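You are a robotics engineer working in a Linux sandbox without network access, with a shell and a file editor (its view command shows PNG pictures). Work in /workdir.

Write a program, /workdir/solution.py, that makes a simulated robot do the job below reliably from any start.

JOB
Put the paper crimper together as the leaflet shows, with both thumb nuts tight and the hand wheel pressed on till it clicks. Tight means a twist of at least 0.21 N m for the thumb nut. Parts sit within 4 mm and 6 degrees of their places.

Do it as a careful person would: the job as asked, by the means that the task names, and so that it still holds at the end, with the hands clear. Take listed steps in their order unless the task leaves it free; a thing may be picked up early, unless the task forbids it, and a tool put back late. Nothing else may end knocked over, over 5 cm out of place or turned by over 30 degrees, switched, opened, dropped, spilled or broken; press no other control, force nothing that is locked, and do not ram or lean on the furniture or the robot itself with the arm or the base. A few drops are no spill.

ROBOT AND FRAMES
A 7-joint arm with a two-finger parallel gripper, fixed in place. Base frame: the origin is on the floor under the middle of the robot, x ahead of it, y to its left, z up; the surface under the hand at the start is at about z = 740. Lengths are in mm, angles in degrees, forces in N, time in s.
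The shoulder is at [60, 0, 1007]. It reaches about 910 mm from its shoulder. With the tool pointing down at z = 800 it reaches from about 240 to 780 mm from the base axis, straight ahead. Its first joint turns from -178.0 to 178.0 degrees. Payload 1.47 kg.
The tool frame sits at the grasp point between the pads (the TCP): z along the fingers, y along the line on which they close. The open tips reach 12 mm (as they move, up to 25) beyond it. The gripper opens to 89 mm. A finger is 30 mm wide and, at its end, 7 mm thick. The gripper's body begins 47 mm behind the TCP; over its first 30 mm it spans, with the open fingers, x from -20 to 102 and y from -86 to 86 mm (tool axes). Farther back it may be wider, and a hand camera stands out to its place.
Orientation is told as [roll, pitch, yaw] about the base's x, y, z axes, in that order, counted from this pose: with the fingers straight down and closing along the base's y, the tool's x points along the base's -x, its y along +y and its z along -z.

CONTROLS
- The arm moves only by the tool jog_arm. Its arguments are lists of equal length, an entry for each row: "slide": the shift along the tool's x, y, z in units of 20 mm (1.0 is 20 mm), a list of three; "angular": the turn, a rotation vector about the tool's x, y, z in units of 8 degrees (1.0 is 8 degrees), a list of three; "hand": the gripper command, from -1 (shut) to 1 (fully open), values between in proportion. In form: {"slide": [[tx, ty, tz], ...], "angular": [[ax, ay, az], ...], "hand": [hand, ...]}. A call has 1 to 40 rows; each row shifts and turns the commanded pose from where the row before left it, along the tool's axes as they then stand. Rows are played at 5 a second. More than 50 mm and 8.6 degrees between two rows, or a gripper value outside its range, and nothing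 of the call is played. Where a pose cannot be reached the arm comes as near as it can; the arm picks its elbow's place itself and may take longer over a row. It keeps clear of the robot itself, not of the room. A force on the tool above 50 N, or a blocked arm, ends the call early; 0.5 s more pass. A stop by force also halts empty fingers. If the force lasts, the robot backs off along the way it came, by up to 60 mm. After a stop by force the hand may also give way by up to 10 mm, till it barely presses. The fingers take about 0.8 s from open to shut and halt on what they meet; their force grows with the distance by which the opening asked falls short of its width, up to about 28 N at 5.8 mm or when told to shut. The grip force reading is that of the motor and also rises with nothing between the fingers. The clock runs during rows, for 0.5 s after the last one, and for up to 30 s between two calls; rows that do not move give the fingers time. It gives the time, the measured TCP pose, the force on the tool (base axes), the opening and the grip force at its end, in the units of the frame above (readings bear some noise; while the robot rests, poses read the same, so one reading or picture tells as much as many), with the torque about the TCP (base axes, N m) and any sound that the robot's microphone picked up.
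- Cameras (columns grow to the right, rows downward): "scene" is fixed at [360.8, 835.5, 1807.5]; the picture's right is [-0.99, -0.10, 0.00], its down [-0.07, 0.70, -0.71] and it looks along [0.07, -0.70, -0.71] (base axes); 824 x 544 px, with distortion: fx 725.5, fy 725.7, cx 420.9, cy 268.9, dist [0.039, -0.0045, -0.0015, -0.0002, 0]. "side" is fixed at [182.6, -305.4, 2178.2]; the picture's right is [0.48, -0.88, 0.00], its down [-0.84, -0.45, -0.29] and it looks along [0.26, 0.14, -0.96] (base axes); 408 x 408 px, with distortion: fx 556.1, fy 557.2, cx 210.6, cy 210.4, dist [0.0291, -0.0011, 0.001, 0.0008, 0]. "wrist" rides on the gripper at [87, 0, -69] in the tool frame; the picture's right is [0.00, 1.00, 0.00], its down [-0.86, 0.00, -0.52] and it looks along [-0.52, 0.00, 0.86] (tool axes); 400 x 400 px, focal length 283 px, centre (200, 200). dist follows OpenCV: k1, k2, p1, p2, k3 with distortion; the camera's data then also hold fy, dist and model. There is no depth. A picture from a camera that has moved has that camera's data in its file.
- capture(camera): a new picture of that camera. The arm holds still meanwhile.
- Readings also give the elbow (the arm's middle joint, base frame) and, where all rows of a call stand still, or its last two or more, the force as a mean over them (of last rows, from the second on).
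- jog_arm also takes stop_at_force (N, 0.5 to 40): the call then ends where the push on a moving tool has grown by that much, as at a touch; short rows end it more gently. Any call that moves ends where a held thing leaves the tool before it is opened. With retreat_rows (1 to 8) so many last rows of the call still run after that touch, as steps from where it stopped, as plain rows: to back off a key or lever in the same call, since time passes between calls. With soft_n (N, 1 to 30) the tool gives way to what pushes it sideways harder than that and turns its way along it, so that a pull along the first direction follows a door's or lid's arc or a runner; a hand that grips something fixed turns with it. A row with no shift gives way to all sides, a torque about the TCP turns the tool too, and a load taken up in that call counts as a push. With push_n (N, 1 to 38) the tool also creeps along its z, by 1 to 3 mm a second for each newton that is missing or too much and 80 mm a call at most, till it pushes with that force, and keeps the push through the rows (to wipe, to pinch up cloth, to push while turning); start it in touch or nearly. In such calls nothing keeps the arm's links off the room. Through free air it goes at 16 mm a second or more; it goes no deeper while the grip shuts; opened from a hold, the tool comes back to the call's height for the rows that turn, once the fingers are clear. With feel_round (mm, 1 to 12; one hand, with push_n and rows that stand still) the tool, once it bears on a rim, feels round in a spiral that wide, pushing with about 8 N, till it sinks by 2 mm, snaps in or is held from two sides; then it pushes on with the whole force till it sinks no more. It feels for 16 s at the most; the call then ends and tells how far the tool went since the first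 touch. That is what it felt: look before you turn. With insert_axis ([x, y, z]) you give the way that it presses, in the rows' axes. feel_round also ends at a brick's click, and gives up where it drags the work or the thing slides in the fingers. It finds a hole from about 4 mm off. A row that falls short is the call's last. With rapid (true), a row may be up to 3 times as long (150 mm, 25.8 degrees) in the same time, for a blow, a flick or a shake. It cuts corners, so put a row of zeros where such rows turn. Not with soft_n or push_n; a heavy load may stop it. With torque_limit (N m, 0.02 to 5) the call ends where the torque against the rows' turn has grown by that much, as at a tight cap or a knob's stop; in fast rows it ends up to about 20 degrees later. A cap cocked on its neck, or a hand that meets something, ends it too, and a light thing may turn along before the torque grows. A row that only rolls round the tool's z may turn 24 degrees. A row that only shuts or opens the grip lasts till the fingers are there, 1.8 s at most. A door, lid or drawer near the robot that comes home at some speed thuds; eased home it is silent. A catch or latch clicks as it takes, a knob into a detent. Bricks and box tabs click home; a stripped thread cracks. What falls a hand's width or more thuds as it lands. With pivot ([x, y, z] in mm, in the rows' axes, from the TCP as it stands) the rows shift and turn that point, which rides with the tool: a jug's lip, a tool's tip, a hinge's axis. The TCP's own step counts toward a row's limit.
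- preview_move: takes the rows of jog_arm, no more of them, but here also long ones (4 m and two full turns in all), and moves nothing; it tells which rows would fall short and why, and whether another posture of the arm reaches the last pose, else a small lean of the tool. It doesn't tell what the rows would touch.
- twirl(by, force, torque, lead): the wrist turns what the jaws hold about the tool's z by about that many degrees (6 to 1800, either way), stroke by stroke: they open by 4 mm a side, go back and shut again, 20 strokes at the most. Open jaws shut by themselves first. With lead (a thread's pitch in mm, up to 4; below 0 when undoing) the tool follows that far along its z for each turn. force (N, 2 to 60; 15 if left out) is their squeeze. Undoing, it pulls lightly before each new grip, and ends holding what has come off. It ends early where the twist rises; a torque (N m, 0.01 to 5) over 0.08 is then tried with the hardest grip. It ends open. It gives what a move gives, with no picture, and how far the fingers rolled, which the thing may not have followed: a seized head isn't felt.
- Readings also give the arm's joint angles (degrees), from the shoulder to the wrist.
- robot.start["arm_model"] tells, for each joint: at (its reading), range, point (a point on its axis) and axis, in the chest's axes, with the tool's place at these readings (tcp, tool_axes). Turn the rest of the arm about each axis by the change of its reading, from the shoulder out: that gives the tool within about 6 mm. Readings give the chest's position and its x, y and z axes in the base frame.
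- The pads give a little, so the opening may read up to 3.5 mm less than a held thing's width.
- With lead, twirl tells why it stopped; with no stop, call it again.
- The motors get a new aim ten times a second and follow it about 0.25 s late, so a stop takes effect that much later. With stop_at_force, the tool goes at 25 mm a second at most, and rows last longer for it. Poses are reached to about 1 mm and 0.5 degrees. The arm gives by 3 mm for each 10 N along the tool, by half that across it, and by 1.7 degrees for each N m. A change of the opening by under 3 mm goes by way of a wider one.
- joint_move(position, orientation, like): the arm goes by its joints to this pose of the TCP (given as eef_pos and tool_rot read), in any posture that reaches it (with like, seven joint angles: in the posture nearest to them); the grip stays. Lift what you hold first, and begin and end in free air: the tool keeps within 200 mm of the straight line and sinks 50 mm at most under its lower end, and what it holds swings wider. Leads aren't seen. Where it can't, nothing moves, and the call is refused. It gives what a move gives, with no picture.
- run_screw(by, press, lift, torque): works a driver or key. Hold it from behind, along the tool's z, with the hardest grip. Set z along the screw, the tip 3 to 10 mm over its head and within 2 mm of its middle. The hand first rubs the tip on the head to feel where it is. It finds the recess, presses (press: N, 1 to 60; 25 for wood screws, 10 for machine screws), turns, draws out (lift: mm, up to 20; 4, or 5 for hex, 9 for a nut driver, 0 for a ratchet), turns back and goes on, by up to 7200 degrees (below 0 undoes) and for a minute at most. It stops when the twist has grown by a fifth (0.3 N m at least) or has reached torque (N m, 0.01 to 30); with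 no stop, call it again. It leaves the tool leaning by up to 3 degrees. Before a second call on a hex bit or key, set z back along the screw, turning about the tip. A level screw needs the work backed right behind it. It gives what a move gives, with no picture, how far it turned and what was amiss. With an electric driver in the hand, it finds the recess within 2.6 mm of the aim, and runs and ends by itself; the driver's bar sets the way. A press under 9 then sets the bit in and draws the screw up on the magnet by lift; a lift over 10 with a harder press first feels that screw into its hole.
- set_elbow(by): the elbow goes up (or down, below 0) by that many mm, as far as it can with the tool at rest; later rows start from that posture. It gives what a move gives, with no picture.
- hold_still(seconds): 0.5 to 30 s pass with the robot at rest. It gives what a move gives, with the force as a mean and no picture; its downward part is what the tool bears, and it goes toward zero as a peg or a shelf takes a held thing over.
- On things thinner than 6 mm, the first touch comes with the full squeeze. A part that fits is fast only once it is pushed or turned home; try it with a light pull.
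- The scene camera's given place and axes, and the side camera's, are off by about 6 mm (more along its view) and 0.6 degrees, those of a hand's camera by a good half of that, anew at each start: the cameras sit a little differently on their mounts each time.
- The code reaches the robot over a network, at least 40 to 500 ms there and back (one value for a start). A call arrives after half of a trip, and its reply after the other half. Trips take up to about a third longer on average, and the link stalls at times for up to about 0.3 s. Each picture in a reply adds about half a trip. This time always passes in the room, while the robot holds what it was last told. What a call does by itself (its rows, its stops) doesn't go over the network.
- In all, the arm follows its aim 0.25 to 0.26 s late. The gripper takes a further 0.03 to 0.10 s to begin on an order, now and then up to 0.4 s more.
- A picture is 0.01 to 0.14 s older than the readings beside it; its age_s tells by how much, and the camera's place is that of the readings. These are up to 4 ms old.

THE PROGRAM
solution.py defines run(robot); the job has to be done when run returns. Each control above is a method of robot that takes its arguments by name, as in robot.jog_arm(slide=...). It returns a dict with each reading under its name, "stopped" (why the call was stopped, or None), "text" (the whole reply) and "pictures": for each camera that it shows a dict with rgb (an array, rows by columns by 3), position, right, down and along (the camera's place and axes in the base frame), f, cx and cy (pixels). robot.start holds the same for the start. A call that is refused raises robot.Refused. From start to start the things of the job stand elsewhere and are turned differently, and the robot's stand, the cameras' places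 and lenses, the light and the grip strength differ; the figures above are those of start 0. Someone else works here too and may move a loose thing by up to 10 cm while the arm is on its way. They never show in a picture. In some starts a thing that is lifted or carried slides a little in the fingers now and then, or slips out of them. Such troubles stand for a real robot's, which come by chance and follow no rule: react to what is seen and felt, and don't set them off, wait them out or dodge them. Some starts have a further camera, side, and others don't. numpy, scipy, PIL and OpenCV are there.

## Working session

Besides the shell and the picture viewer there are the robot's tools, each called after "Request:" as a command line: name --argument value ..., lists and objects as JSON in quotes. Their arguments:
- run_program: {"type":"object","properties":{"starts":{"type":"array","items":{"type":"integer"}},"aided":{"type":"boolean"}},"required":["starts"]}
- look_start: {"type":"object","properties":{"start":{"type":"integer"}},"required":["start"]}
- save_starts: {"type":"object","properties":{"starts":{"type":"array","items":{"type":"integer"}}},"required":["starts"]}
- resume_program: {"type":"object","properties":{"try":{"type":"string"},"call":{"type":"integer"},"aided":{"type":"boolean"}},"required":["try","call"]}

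Start 0 reads:
time: 0.0
eef_pos: [416.8, 170.7, 1065.5]
tool_rot: [0.0, 0.0, 0.0]
force: [-0.1, 0.3, -0.7]
wrist_torque: [0.0, 0.02, 0.01]
gripper_width: 88.9
grip_force: 0.0
joint angles: [78.0, -23.6, -42.8, 116.9, -16.0, 81.3, -139.8]
elbow: [78.4, -87.0, 1292.4]
chest position: [-0.0, 0.0, 1007.1]
chest axes: [[1.0, 0.0, 0.0], [0.0, 1.0, 0.0], [0.0, 0.0, 1.0]]
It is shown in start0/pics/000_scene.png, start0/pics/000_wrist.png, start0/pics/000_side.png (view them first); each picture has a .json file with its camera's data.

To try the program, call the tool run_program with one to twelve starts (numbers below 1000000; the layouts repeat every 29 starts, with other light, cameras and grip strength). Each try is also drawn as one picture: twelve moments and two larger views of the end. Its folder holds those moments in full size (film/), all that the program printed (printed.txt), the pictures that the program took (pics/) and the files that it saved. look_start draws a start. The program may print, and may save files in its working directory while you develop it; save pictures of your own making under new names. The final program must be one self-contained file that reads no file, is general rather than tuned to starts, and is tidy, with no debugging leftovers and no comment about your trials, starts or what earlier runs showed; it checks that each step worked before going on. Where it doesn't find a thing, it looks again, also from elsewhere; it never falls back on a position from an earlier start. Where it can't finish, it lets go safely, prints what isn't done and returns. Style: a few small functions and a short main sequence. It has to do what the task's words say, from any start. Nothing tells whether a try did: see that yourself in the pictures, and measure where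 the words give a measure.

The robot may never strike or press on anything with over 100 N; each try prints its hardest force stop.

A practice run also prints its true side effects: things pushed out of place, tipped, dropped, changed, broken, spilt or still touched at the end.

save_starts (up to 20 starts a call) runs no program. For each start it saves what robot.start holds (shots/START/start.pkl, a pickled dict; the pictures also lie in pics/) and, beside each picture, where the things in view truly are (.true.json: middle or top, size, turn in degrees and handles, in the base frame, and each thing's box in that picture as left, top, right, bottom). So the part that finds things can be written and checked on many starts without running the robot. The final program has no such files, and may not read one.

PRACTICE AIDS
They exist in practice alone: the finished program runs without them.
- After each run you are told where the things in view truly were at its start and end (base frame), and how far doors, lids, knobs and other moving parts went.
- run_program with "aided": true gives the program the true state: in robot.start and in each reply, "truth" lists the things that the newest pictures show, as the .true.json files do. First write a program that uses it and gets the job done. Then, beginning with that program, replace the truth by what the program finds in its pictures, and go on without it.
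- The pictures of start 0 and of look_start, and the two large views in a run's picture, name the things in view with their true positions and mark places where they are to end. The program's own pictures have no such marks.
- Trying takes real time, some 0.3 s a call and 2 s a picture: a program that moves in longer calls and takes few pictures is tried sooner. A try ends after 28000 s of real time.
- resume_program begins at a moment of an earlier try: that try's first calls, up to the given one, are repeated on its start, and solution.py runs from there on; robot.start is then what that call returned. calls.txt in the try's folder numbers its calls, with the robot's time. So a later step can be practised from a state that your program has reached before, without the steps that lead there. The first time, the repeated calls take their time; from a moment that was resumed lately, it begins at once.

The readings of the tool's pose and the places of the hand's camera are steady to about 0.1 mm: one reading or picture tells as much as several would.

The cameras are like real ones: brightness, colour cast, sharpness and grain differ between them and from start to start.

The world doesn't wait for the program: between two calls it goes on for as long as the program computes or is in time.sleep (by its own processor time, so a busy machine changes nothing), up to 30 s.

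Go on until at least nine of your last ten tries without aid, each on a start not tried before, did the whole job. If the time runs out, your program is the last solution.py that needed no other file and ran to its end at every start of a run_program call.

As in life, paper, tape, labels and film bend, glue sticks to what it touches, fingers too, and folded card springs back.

```bash
cd /workdir; ls -laR . | head -50; cat start0/pics/*.json; nproc; free -g; python3 -V
```

```text
.:
total 16
drwxr-xr-x  4 agent agent 4096 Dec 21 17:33 .
drwxr-xr-x 22 root  root  4096 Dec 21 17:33 ..
drwxr-xr-x  2 agent agent 4096 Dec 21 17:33 pics
drwxr-xr-x  3 agent agent 4096 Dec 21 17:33 start0

./pics:
total 8
drwxr-xr-x 2 agent agent 4096 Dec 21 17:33 .
drwxr-xr-x 4 agent agent 4096 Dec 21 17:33 ..

./start0:
total 12
drwxr-xr-x 3 agent agent 4096 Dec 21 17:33 .
drwxr-xr-x 4 agent agent 4096 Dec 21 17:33 ..
drwxr-xr-x 2 agent agent 4096 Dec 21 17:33 pics

./start0/pics:
total 1012
drwxr-xr-x 2 agent agent   4096 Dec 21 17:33 .
drwxr-xr-x 3 agent agent   4096 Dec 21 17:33 ..
-rw-r--r-- 1 agent agent    275 Jan  1  1970 000_scene.json
-rw-r--r-- 1 agent agent 566229 Jan  1  1970 000_scene.png
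-rw-r--r-- 1 agent agent    272 Jan  1  1970 000_side.json
-rw-r--r-- 1 agent agent 236882 Jan  1  1970 000_side.png
-rw-r--r-- 1 agent agent    194 Jan  1  1970 000_wrist.json
-rw-r--r-- 1 agent agent 205980 Jan  1  1970 000_wrist.png
{"position": [360.8, 835.5, 1807.5], "right": [-0.9945, -0.1043, 0.0], "down": [-0.0737, 0.7022, -0.7082], "along": [0.0739, -0.7043, -0.706], "f": 725.5, "cx": 420.9, "cy": 268.9, "fy": 725.7, "dist": [0.039, -0.0045, -0.0015, -0.0002, 0], "model": "radial", "age_s": 0.108}{"position": [182.6, -305.4, 2178.2], "right": [0.4755, -0.8797, 0.0], "down": [-0.841, -0.4546, -0.2934], "along": [0.2581, 0.1395, -0.956], "f": 556.1, "cx": 210.6, "cy": 210.4, "fy": 557.2, "dist": [0.0291, -0.0011, 0.001, 0.0008, 0], "model": "radial", "age_s": 0.054}{"position": [331.0, 170.7, 1134.6], "right": [-0.0012, 1.0, -0.0006], "down": [0.8556, 0.0013, 0.5175], "along": [0.5175, 0.0001, -0.8556], "f": 283.2, "cx": 200.0, "cy": 200.0, "age_s": 0.044}2
               total        used        free      shared  buff/cache   available
Mem:               3           0           3           0           0           3
Swap:              0           0           0
Python 3.13.15
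```

View /workdir/start0/pics/000_scene.png

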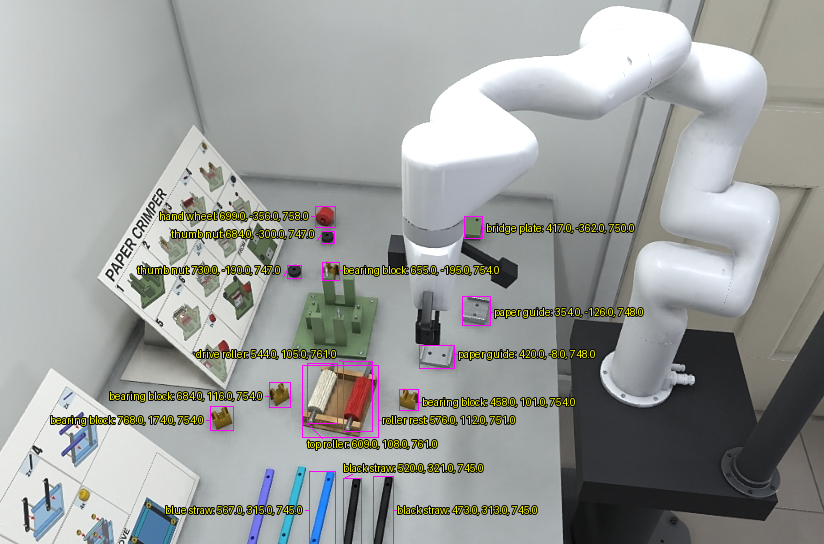

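View /workdir/start0/pics/000_wrist.png

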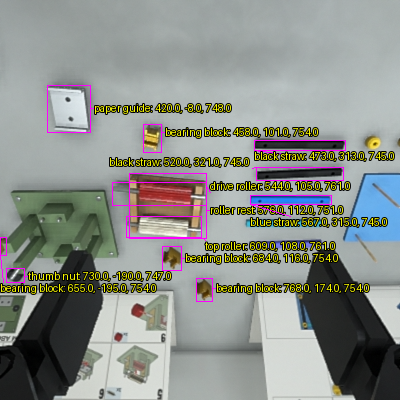

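View /workdir/start0/pics/000_side.png

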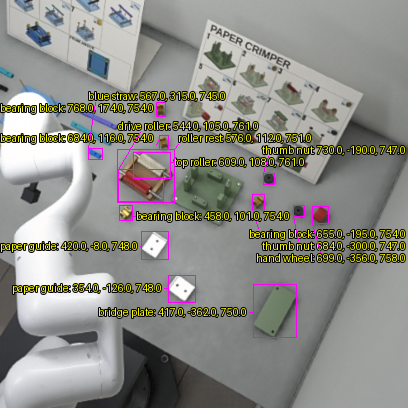

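Request:
save_starts --starts '[0,1,2,3,4,5,6,7,8,9,10,11,12,13,14]'

```text
shots/0: start.pkl, pics/000_scene.true.json, pics/000_wrist.true.json, pics/000_side.true.json
shots/1: start.pkl, pics/000_scene.true.json, pics/000_wrist.true.json, pics/000_side.true.json
shots/2: start.pkl, pics/000_scene.true.json, pics/000_wrist.true.json, pics/000_side.true.json
shots/3: start.pkl, pics/000_scene.true.json, pics/000_wrist.true.json, pics/000_side.true.json
shots/4: start.pkl, pics/000_scene.true.json, pics/000_wrist.true.json, pics/000_side.true.json
shots/5: start.pkl, pics/000_scene.true.json, pics/000_wrist.true.json, pics/000_side.true.json
shots/6: start.pkl, pics/000_scene.true.json, pics/000_wrist.true.json, pics/000_side.true.json
shots/7: start.pkl, pics/000_scene.true.json, pics/000_wrist.true.json, pics/000_side.true.json
shots/8: start.pkl, pics/000_scene.true.json, pics/000_wrist.true.json, pics/000_side.true.json
shots/9: start.pkl, pics/000_scene.true.json, pics/000_wrist.true.json, pics/000_side.true.json
shots/10: start.pkl, pics/000_scene.true.json, pics/000_wrist.true.json, pics/000_side.true.json
shots/11: start.pkl, pics/000_scene.true.json, pics/000_wrist.true.json, pics/000_side.true.json
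shots/12: start.pkl, pics/000_scene.true.json, pics/000_wrist.true.json, pics/000_side.true.json
shots/13: start.pkl, pics/000_scene.true.json, pics/000_wrist.true.json, pics/000_side.true.json
shots/14: start.pkl, pics/000_scene.true.json, pics/000_wrist.true.json, pics/000_side.true.json
```

Request:
save_starts --starts '[15,16,17,18,19,20,21,22,23,24,25,26,27,28]'

```text
shots/15: start.pkl, pics/000_scene.true.json, pics/000_wrist.true.json, pics/000_side.true.json
shots/16: start.pkl, pics/000_scene.true.json, pics/000_wrist.true.json, pics/000_side.true.json
shots/17: start.pkl, pics/000_scene.true.json, pics/000_wrist.true.json, pics/000_side.true.json
shots/18: start.pkl, pics/000_scene.true.json, pics/000_wrist.true.json, pics/000_side.true.json
shots/19: start.pkl, pics/000_scene.true.json, pics/000_wrist.true.json, pics/000_side.true.json
shots/20: start.pkl, pics/000_scene.true.json, pics/000_wrist.true.json, pics/000_side.true.json
shots/21: start.pkl, pics/000_scene.true.json, pics/000_wrist.true.json, pics/000_side.true.json
shots/22: start.pkl, pics/000_scene.true.json, pics/000_wrist.true.json, pics/000_side.true.json
shots/23: start.pkl, pics/000_scene.true.json, pics/000_wrist.true.json, pics/000_side.true.json
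shots/24: start.pkl, pics/000_scene.true.json, pics/000_wrist.true.json, pics/000_side.true.json
shots/25: start.pkl, pics/000_scene.true.json, pics/000_wrist.true.json, pics/000_side.true.json
shots/26: start.pkl, pics/000_scene.true.json, pics/000_wrist.true.json, pics/000_side.true.json
shots/27: start.pkl, pics/000_scene.true.json, pics/000_wrist.true.json, pics/000_side.true.json
shots/28: start.pkl, pics/000_scene.true.json, pics/000_wrist.true.json, pics/000_side.true.json
```

```bash
cd /workdir; ls -R shots/0; cat shots/0/pics/000_scene.true.json; echo; python3 -c "
import pickle
d=pickle.load(open('shots/0/start.pkl','rb'))
for k,v in d.items():
    if k=='pictures':
        for c,p in v.items(): print(c,{a:(b if a!='rgb' else b.shape) for a,b in p.items()})
    else: print(k,':',v)
"; pip list 2>/dev/null
```

```text
shots/0:
pics
start.pkl

shots/0/pics:
000_scene.json
000_scene.png
000_scene.true.json
000_side.json
000_side.png
000_side.true.json
000_wrist.json
000_wrist.png
000_wrist.true.json
{"time_s": 0.0, "things": [{"name": "bearing block", "centre": [684.0, 116.0, 754.0], "size": [18.0, 28.0, 28.0], "yaw": 135.0, "tilt": 0, "foot_top_z": [740.0, 768.0], "box": [269, 382, 290, 407]}, {"name": "bearing block", "centre": [655.0, -195.0, 754.0], "size": [18.0, 28.0, 28.0], "yaw": 73.0, "tilt": 0, "foot_top_z": [740.0, 768.0], "box": [322, 262, 339, 280]}, {"name": "bearing block", "centre": [768.0, 174.0, 754.0], "size": [18.0, 28.0, 28.0], "yaw": 125.0, "tilt": 0, "foot_top_z": [740.0, 768.0], "box": [210, 406, 233, 430]}, {"name": "bearing block", "centre": [458.0, 101.0, 754.0], "size": [18.0, 28.0, 28.0], "yaw": 76.0, "tilt": 0, "foot_top_z": [740.0, 768.0], "box": [399, 389, 418, 410]}, {"name": "drive roller", "centre": [544.0, 105.0, 761.0], "size":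 [27.0, 27.0, 144.0], "yaw": 173.0, "tilt": 90, "foot_top_z": [745.0, 777.0], "box": [343, 361, 372, 431]}, {"name": "top roller", "centre": [609.0, 108.0, 761.0], "size": [27.0, 27.0, 124.0], "yaw": 173.0, "tilt": 90, "foot_top_z": [745.0, 777.0], "box": [307, 363, 337, 423]}, {"name": "paper guide", "centre": [354.0, -126.0, 748.0], "size": [56.0, 44.0, 16.0], "yaw": -98.0, "tilt": 0, "foot_top_z": [740.0, 756.0], "box": [462, 296, 490, 325]}, {"name": "paper guide", "centre": [420.0, -8.0, 748.0], "size": [56.0, 44.0, 16.0], "yaw": -5.0, "tilt": 0, "foot_top_z": [740.0, 756.0], "box": [419, 345, 454, 368]}, {"name": "bridge plate", "centre": [417.0, -362.0, 750.0], "size": [120.0, 58.0, 20.0], "yaw": -2.0, "tilt": 0, "foot_top_z": [740.0, 760.0], "box": [464, 216, 482, 238]}, {"name": "thumb nut", "centre": [684.0, -300.0, 747.0], "size": [28.0, 28.0, 15.0], "yaw": -6.0, "tilt": 0, "foot_top_z": [740.0, 755.0], "box": [321, 231, 334, 243]}, {"name": "thumb nut", "centre": [730.0, -190.0, 747.0], "size": [28.0, 28.0, 15.0], "yaw": 57.0, "tilt": 0, "foot_top_z": [740.0, 755.0], "box": [287, 265, 301, 278]}, {"name": "hand wheel", "centre": [699.0, -356.0, 758.0], "size": [36.0, 36.0, 26.0], "yaw": 81.0, "tilt": 90, "foot_top_z": [740.0, 776.0], "box": [315, 206, 335, 227]}, {"name": "black straw", "centre": [473.0, 313.0, 745.0], "size": [128.0, 13.0, 11.0], "yaw": -91.0, "tilt": 0, "foot_top_z": [740.0, 751.0], "box": [373, 476, 393, 545]}, {"name": "roller rest", "centre": [576.0, 112.0, 751.0], "size": [120.0, 100.0, 23.0], "yaw": -97.0, "tilt": 0, "foot_top_z": [740.0, 763.0], "box": [302, 365, 378, 437]}, {"name": "black straw", "centre": [520.0, 321.0, 745.0], "size": [128.0, 13.0, 11.0], "yaw": -88.0, "tilt": 0, "foot_top_z": [740.0, 751.0], "box": [343, 478, 361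, 545]}, {"name": "blue straw", "centre": [567.0, 315.0, 745.0], "size": [128.0, 13.0, 11.0], "yaw": -91.0, "tilt": 0, "foot_top_z": [740.0, 751.0], "box": [309, 471, 335, 545]}]}
stopped : None
text : time: 0.0
eef_pos: [416.8, 170.7, 1065.5]
tool_rot: [0.0, 0.0, 0.0]
force: [-0.1, 0.3, -0.7]
wrist_torque: [0.0, 0.02, 0.01]
gripper_width: 88.9
grip_force: 0.0
joint angles: [78.0, -23.6, -42.8, 116.9, -16.0, 81.3, -139.8]
elbow: [78.4, -87.0, 1292.4]
chest position: [-0.0, 0.0, 1007.1]
chest axes: [[1.0, 0.0, 0.0], [0.0, 1.0, 0.0], [0.0, 0.0, 1.0]]
time : 0.0
eef_pos : [416.8, 170.7, 1065.5]
tool_rot : [0.0, 0.0, 0.0]
force : [-0.1, 0.3, -0.7]
wrist_torque : [0.0, 0.02, 0.01]
gripper_width : 88.9
grip_force : 0.0
joint angles : [78.0, -23.6, -42.8, 116.9, -16.0, 81.3, -139.8]
elbow : [78.4, -87.0, 1292.4]
chest position : [-0.0, 0.0, 1007.1]
chest axes : [[1.0, 0.0, 0.0], [0.0, 1.0, 0.0], [0.0, 0.0, 1.0]]
scene {'position': array([ 360.8,  835.5, 1807.5]), 'right': array([-0.9945, -0.1043,  0.    ]), 'down': array([-0.0737,  0.7022, -0.7082]), 'along': array([ 0.0739, -0.7043, -0.706 ]), 'f': 725.5, 'cx': 420.9, 'cy': 268.9, 'fy': 725.7, 'dist': array([ 0.039 , -0.0045, -0.0015, -0.0002,  0.    ]), 'model': 'radial', 'age_s': 0.108, 'rgb': (544, 824, 3)}
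wrist {'position': array([ 331. ,  170.7, 1134.6]), 'right': array([-1.2e-03,  1.0e+00, -6.0e-04]), 'down': array([0.8556, 0.0013, 0.5175]), 'along': array([ 5.175e-01,  1.000e-04, -8.556e-01]), 'f': 283.2, 'cx': 200.0, 'cy': 200.0, 'age_s': 0.044, 'rgb': (400, 400, 3)}
side {'position': array([ 182.6, -305.4, 2178.2]), 'right': array([ 0.4755, -0.8797,  0.    ]), 'down': array([-0.841 , -0.4546, -0.2934]), 'along': array([ 0.2581,  0.1395, -0.956 ]), 'f': 556.1, 'cx': 210.6, 'cy': 210.4, 'fy': 557.2, 'dist': array([ 0.0291, -0.0011,  0.001 ,  0.0008,  0.    ]), 'model': 'radial', 'age_s': 0.054, 'rgb': (408, 408, 3)}
arm_model : {'at': [77.99, -23.65, -42.77, 116.89, -16.0, 81.28, -139.79], 'range': [[-175.0, 175.0], [-116.0, 118.0], [-175.0, 175.0], [-3.0, 181.0], [-175.0, 175.0], [-95.0, 178.0], [-175.0, 175.0]], 'point': [[60.0, 0.0, 0.0], [60.0, 0.0, 0.0], [35.5, -115.0, 268.4], [77.8, -87.8, 283.9], [358.7, 121.7, 305.5], [358.7, 121.7, 305.5], [416.8, 170.7, 208.5]], 'axis': [[0.0, 0.0, 1.0], [-0.9781, 0.208, 0.0], [-0.0835, -0.3923, 0.916], [-0.5886, 0.7611, 0.2724], [0.7549, 0.6381, -0.1517], [-0.6455, 0.7637, 0.0], [0.0, 0.0, -1.0]], 'slides': [False, False, False, False, False, False, False], 'tcp': [416.8, 170.7, 58.7], 'tool_axes': [[-1.0, 0.0001, 0.0], [0.0001, 1.0, 0.0], [0.0, 0.0, -1.0]]}
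```

```bash
cd /workdir; mkdir -p v; python3 -c "
from PIL import Image
ims=[Image.open(f'shots/{i}/pics/000_scene.png') for i in range(29)]
print([im.size for im in ims])
for k in range(0,29,4):
    W=Image.new('RGB',(1700,1120))
    for j,im in enumerate(ims[k:k+4]):
        W.paste(im,((j%2)*850,(j//2)*560))
    W.save(f'v/scene{k}.png')
"; python3 -c "import numpy, scipy, cv2, PIL; print(numpy.__version__, scipy.__version__, cv2.__version__, PIL.__version__)"; which gcc cc g++; python3 -c "import matplotlib" 
```

```text
[(824, 544), (824, 544), (824, 544), (824, 544), (824, 544), (824, 544), (824, 544), (824, 544), (824, 544), (824, 544), (824, 544), (824, 544), (824, 544), (824, 544), (824, 544), (824, 544), (824, 544), (824, 544), (824, 544), (824, 544), (824, 544), (824, 544), (824, 544), (824, 544), (824, 544), (824, 544), (824, 544), (824, 544), (824, 544)]
2.3.5 1.16.1 4.12.0 12.3.0which: no gcc in (/usr/local/sbin:/usr/local/bin:/usr/sbin:/usr/bin:/sbin:/bin)
which: no cc in (/usr/local/sbin:/usr/local/bin:/usr/sbin:/usr/bin:/sbin:/bin)
which: no g++ in (/usr/local/sbin:/usr/local/bin:/usr/sbin:/usr/bin:/sbin:/bin)
Traceback (most recent call last):
  File "<string>", line 1, in <module>
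    import matplotlib
ModuleNotFoundError: No module named 'matplotlib'
```

View /workdir/v/scene0.png

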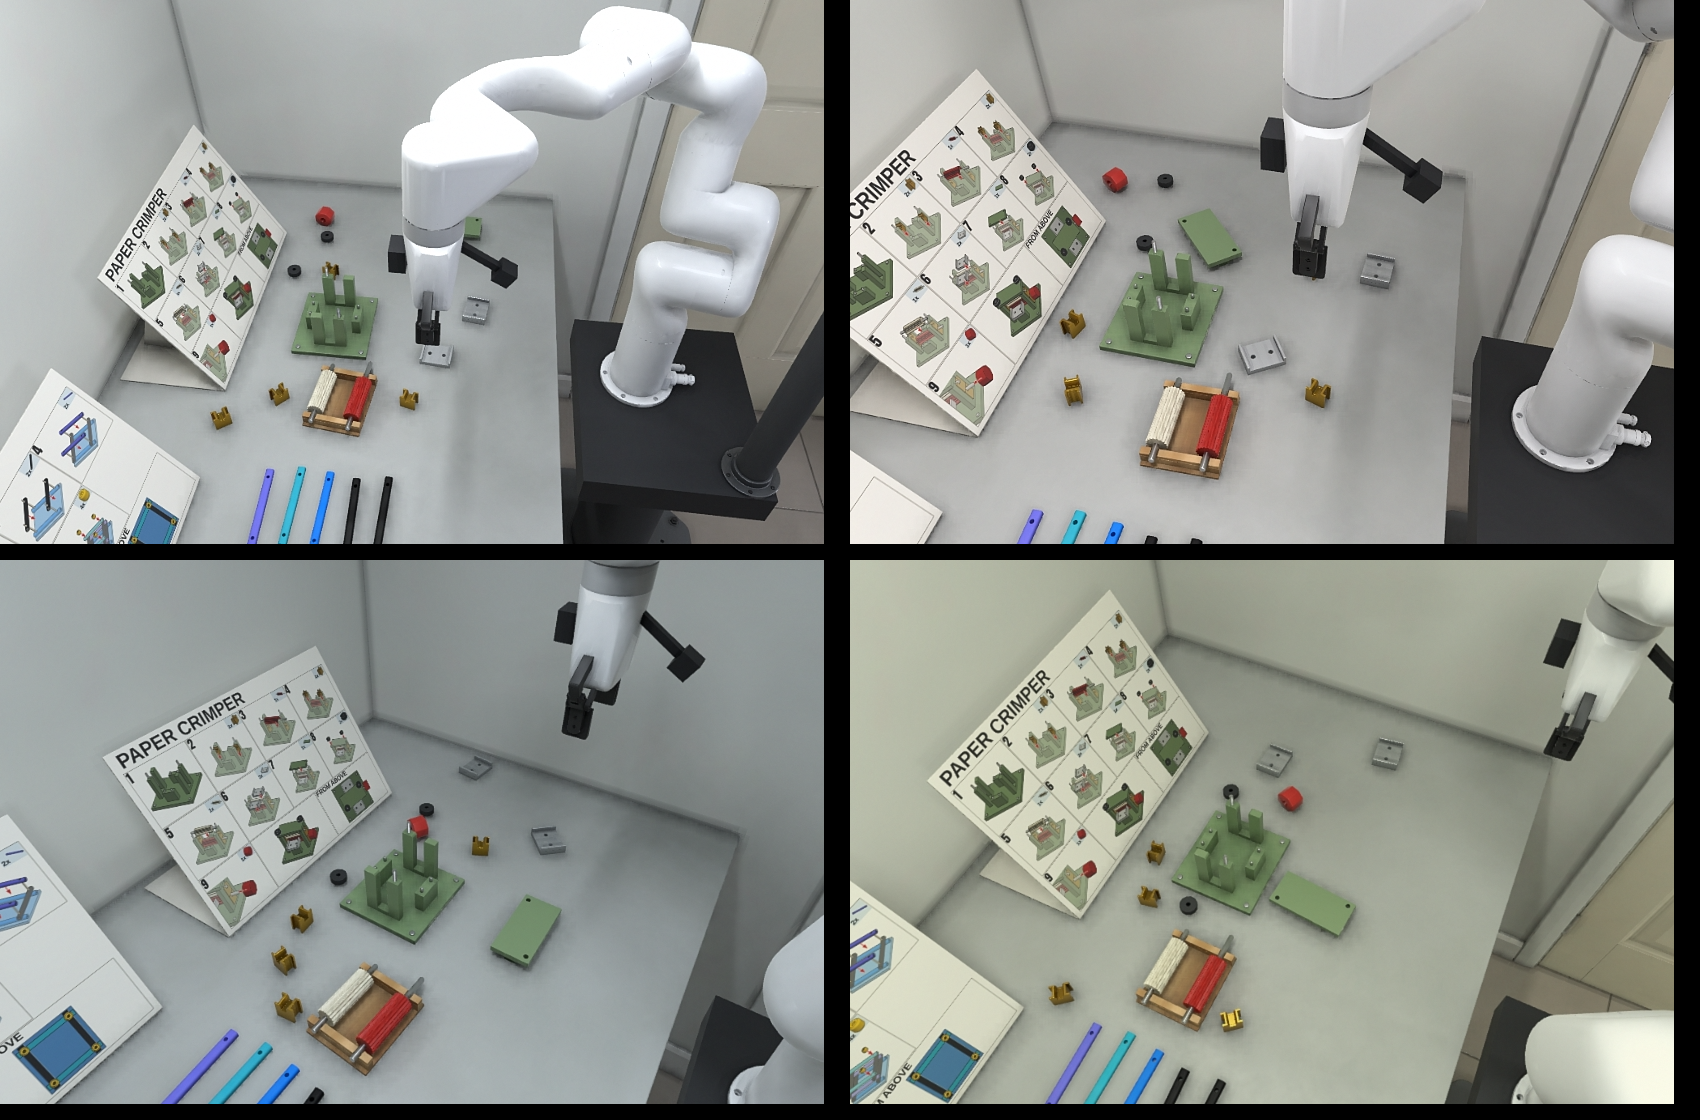

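View /workdir/v/scene4.png

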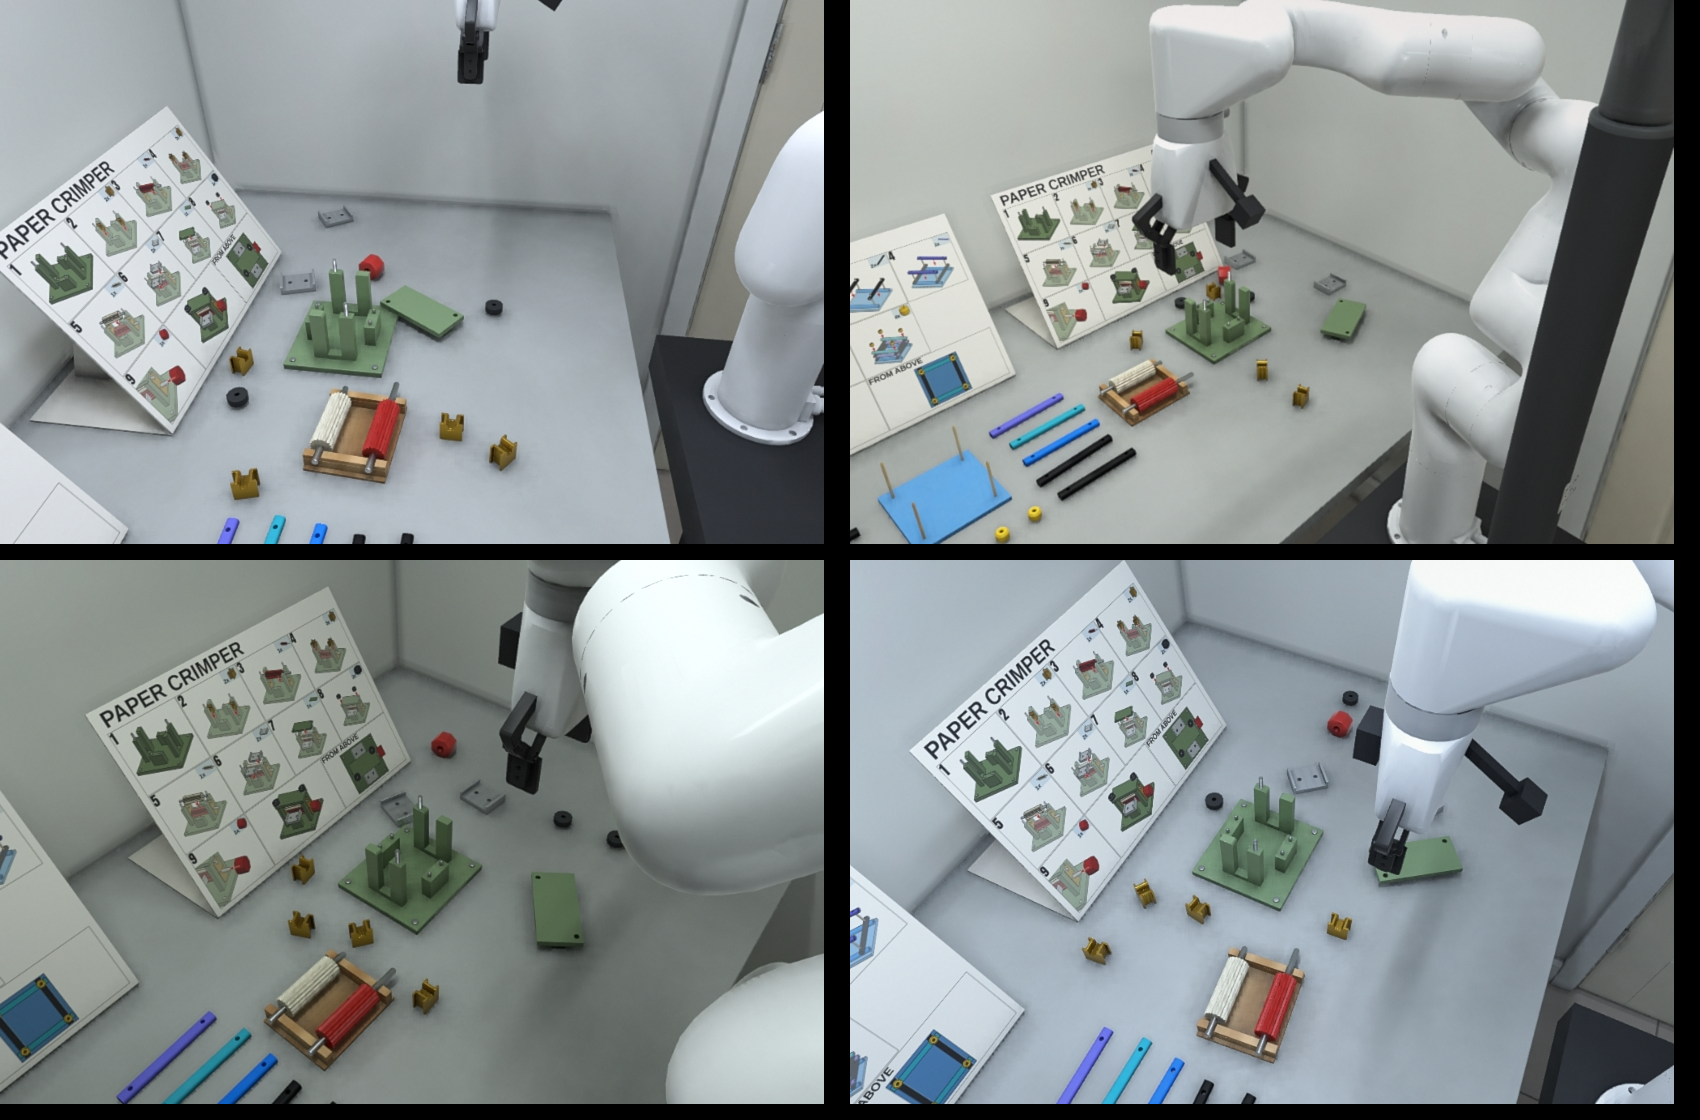

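```bash
cd /workdir; cat > stats.py <<'E'
import json,glob,pickle,numpy as np,collections
allt=collections.defaultdict(list)
for i in range(29):
    T={}
    for f in glob.glob(f'shots/{i}/pics/*.true.json'):
        for t in json.load(open(f))['things']:
            T[(t['name'],tuple(t['centre']))]=t
    d=pickle.load(open(f'shots/{i}/start.pkl','rb'))
    rr=[t for t in T.values() if t['name']=='roller rest']
    print(i,d['eef_pos'],d['tool_rot'],d['joint angles'],d['chest position'],list(d['pictures']),[(t['centre'],t['yaw']) for t in rr])
    for t in T.values(): allt[t['name']].append(t['centre']+[t['yaw'],t['tilt']]+t['size']+t['foot_top_z'])
np.set_printoptions(suppress=True,linewidth=200)
for k,v in allt.items():
    v=np.array(v); print(k,len(v),v.min(0),v.max(0))
E
python3 stats.py
```

```text
0 [416.8, 170.7, 1065.5] [0.0, 0.0, 0.0] [78.0, -23.6, -42.8, 116.9, -16.0, 81.3, -139.8] [-0.0, 0.0, 1007.1] ['scene', 'wrist', 'side'] [([576.0, 112.0, 751.0], -97.0)]
1 [384.2, 42.4, 1053.6] [0.0, 0.0, 0.0] [73.0, -48.2, -43.9, 128.2, -31.1, 90.6, -140.0] [-0.0, 0.1, 1006.9] ['scene', 'wrist', 'side'] [([522.0, 111.0, 751.0], -88.0)]
2 [419.0, -196.7, 1063.5] [0.0, 0.0, 0.0] [-42.1, -13.9, 11.8, 115.3, 2.9, 78.3, 148.7] [0.1, -0.3, 1007.1] ['scene', 'wrist', 'side'] []
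3 [235.6, -334.9, 1072.8] [0.0, 0.0, 0.0] [-61.6, -19.5, -0.6, 119.2, -0.2, 80.4, 117.8] [0.1, -0.1, 1007.1] ['scene', 'wrist', 'side'] []
4 [451.3, -200.0, 1112.7] [0.0, 0.0, 0.0] [-41.3, -7.2, 13.0, 100.6, 1.6, 86.4, 151.5] [-0.1, 0.1, 1006.8] ['scene', 'wrist', 'side'] []
5 [363.1, 146.7, 1124.1] [0.0, 0.0, 0.0] [70.0, -32.1, -30.4, 115.5, -15.6, 92.8, -137.2] [0.0, -0.1, 1006.9] ['scene', 'wrist', 'side'] [([570.0, 104.0, 751.0], -92.0)]
6 [418.0, -131.6, 1070.1] [0.0, -0.1, 0.0] [-99.1, -44.0, 54.2, 116.7, 34.4, 92.3, 127.3] [-0.2, 0.1, 1006.9] ['scene', 'wrist', 'side'] [([560.0, 66.0, 751.0], -91.0)]
7 [413.8, -76.5, 1026.8] [0.0, 0.0, 0.0] [70.3, -56.0, -55.0, 125.5, -42.9, 93.5, -151.6] [-0.0, -0.1, 1007.0] ['scene', 'wrist', 'side'] [([522.0, 50.0, 751.0], -84.0)]
8 [443.9, 252.1, 1090.6] [0.0, 0.0, 0.0] [33.1, -3.6, 0.1, 100.7, 0.0, 82.9, -146.7] [0.1, -0.1, 1006.8] ['scene', 'wrist', 'side'] []
9 [224.4, -283.7, 1073.4] [0.0, 0.0, 0.0] [-59.9, -29.3, 0.0, 126.8, 0.0, 82.5, 120.1] [0.1, -0.0, 1007.3] ['scene', 'wrist', 'side'] []
10 [380.6, 55.3, 1085.9] [0.0, 0.0, 0.0] [68.3, -42.6, -38.6, 123.5, -25.0, 92.0, -143.1] [-0.2, -0.0, 1007.1] ['scene', 'wrist', 'side'] [([487.0, 36.0, 751.0], -93.0)]
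11 [387.1, 279.1, 1128.5] [0.0, 0.0, 0.0] [41.1, -8.2, -0.6, 99.3, -0.1, 88.9, -139.5] [-0.1, -0.1, 1007.2] ['scene', 'wrist', 'side'] [([613.0, 307.0, 751.0], -72.0)]
12 [477.3, -186.6, 1112.8] [0.0, 0.0, 0.0] [-24.7, -3.5, 0.6, 96.9, 0.0, 86.6, 155.9] [0.2, -0.1, 1006.9] ['scene', 'wrist', 'side'] []
13 [447.9, -290.7, 1030.3] [0.0, -0.1, 0.0] [-34.1, 1.1, -2.7, 105.2, 0.1, 73.6, 143.1] [-0.0, 0.0, 1007.0] ['scene', 'wrist', 'side'] []
14 [339.2, -195.7, 1037.0] [0.0, 0.0, 0.0] [-53.4, -28.0, 14.7, 130.9, 7.1, 76.4, 138.0] [-0.0, 0.1, 1007.0] ['scene', 'wrist', 'side'] []
15 [376.7, 232.8, 1064.8] [0.0, 0.0, 0.0] [47.7, -17.0, -9.7, 118.0, -2.9, 78.8, -141.1] [0.1, -0.1, 1007.0] ['scene', 'wrist', 'side'] []
16 [418.9, -196.9, 1071.9] [0.0, 0.0, 0.0] [-43.7, -13.9, 13.0, 113.9, 3.2, 79.7, 148.4] [-0.1, 0.1, 1007.0] ['scene', 'wrist', 'side'] []
17 [375.8, 110.2, 1127.5] [0.0, 0.0, 0.0] [68.3, -34.0, -32.9, 114.9, -17.7, 94.4, -141.3] [0.1, 0.0, 1007.0] ['scene', 'wrist', 'side'] [([507.0, 36.0, 751.0], -72.0)]
18 [401.8, -132.5, 1092.8] [0.0, -0.1, 0.0] [-95.7, -42.5, 49.5, 115.5, 31.1, 94.5, 127.9] [-0.2, -0.2, 1007.0] ['scene', 'wrist', 'side'] [([472.0, -39.0, 751.0], -84.0)]
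19 [384.4, -95.2, 1115.8] [0.0, 0.0, 0.0] [-93.8, -49.2, 45.0, 114.7, 33.3, 102.3, 127.3] [0.0, -0.0, 1006.9] ['scene', 'wrist', 'side'] []
20 [326.2, -313.1, 1107.1] [0.0, 0.0, 0.0] [-49.1, -12.6, -0.4, 107.3, -0.1, 85.4, 130.5] [0.1, 0.0, 1006.8] ['scene', 'wrist', 'side'] []
21 [382.2, 260.9, 1067.0] [0.0, 0.0, 0.0] [42.6, -12.6, -3.1, 113.7, -0.7, 78.8, -140.4] [0.2, -0.1, 1006.9] ['scene', 'wrist', 'side'] []
22 [461.4, -42.7, 1068.9] [0.0, 0.0, 0.0] [78.6, -43.2, -59.1, 112.9, -36.0, 92.3, -153.7] [0.2, -0.1, 1007.1] ['scene', 'wrist', 'side'] [([642.0, 60.0, 751.0], -104.0)]
23 [398.7, 99.1, 1128.3] [0.0, 0.0, 0.0] [86.6, -40.0, -44.7, 111.1, -27.2, 98.6, -135.1] [0.0, -0.0, 1007.2] ['scene', 'wrist', 'side'] []
24 [388.6, -45.9, 1093.7] [0.0, 0.0, -0.1] [-77.3, -47.0, 43.3, 120.4, 30.3, 96.6, 139.3] [-0.0, -0.1, 1007.1] ['scene', 'wrist', 'side'] [([559.0, 148.0, 751.0], -96.0)]
25 [331.4, -208.7, 1086.0] [0.0, 0.0, 0.0] [-51.1, -26.8, 10.3, 122.4, 4.7, 84.0, 137.6] [0.1, 0.1, 1006.9] ['scene', 'wrist', 'side'] []
26 [398.8, -164.7, 1073.9] [0.0, 0.0, 0.0] [-38.1, -20.2, 10.0, 119.2, 3.5, 80.7, 150.8] [0.0, 0.0, 1007.0] ['scene', 'wrist', 'side'] []
27 [402.0, -158.6, 1044.7] [0.0, 0.0, 0.0] [-37.8, -20.3, 10.9, 124.1, 3.9, 75.9, 151.5] [-0.0, -0.1, 1007.0] ['scene', 'wrist', 'side'] []
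28 [457.3, -192.3, 1093.9] [0.0, 0.0, 0.0] [-44.0, -7.4, 16.8, 103.9, 2.1, 83.2, 152.3] [0.0, -0.1, 1007.2] ['scene', 'wrist', 'side'] []
bearing block 116 [ 350. -304.  754. -177.    0.   18.   28.   28.  740.  768.] [801. 367. 754. 179.   0.  18.  28.  28. 740. 768.]
drive roller 29 [ 401.  -52.  761. -180.   90.   27.   27.  144.  745.  777.] [632. 350. 761. 180.  90.  27.  27. 144. 745. 777.]
top roller 29 [ 465.  -36.  761. -180.   90.   27.   27.  124.  745.  777.] [695. 359. 761. 180.  90.  27.  27. 124. 745. 777.]
paper guide 58 [ 324. -503.  748. -176.    0.   56.   44.   16.  740.  756.] [824.  81. 748. 173.   0.  56.  44.  16. 740. 756.]
bridge plate 29 [ 379. -430.  750. -173.    0.  120.   58.   20.  740.  760.] [671.  75. 750. 147.   1. 120.  58.  20. 740. 761.]
thumb nut 58 [ 403. -519.  747. -169.    0.   28.   28.   15.  740.  755.] [866. 235. 747. 161.   0.  28.  28.  15. 740. 755.]
hand wheel 29 [ 581. -443.  758.   52.   90.   36.   36.   26.  740.  776.] [884. -66. 758. 130.  90.  36.  36.  26. 740. 776.]
black straw 18 [473. 213. 745. -91.   0. 128.  13.  11. 740. 751.] [570. 321. 745. -88.   0. 128.  13.  11. 740. 751.]
roller rest 11 [ 472.  -39.  751. -104.    0.  120.  100.   23.  740.  763.] [642. 307. 751. -72.   0. 120. 100.  23. 740. 763.]
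blue straw 5 [567. 215. 745. -91.   0. 128.  13.  11. 740. 751.] [567. 315. 745. -91.   0. 128.  13.  11. 740. 751.]
wooden bead 6 [470. 318. 747.   0.   0.  17.  17.  15. 740. 755.] [520. 416. 747.   0.   0.  17.  17.  15. 740. 755.]
```

```bash
cd /workdir; python3 -c "
from PIL import Image
import numpy as np
im=Image.open('shots/6/pics/000_scene.png').crop((70,20,520,400)).resize((1800,1520),Image.LANCZOS); im.save('v/a.png')
ims=[Image.open(f'shots/{i}/pics/000_side.png') for i in range(29)]
W=Image.new('RGB',(410*4,410*3))
for j,im in enumerate(ims[:12]): W.paste(im,((j%4)*410,(j//4)*410))
W.save('v/b.png')
"
```

```text
(no output)
```

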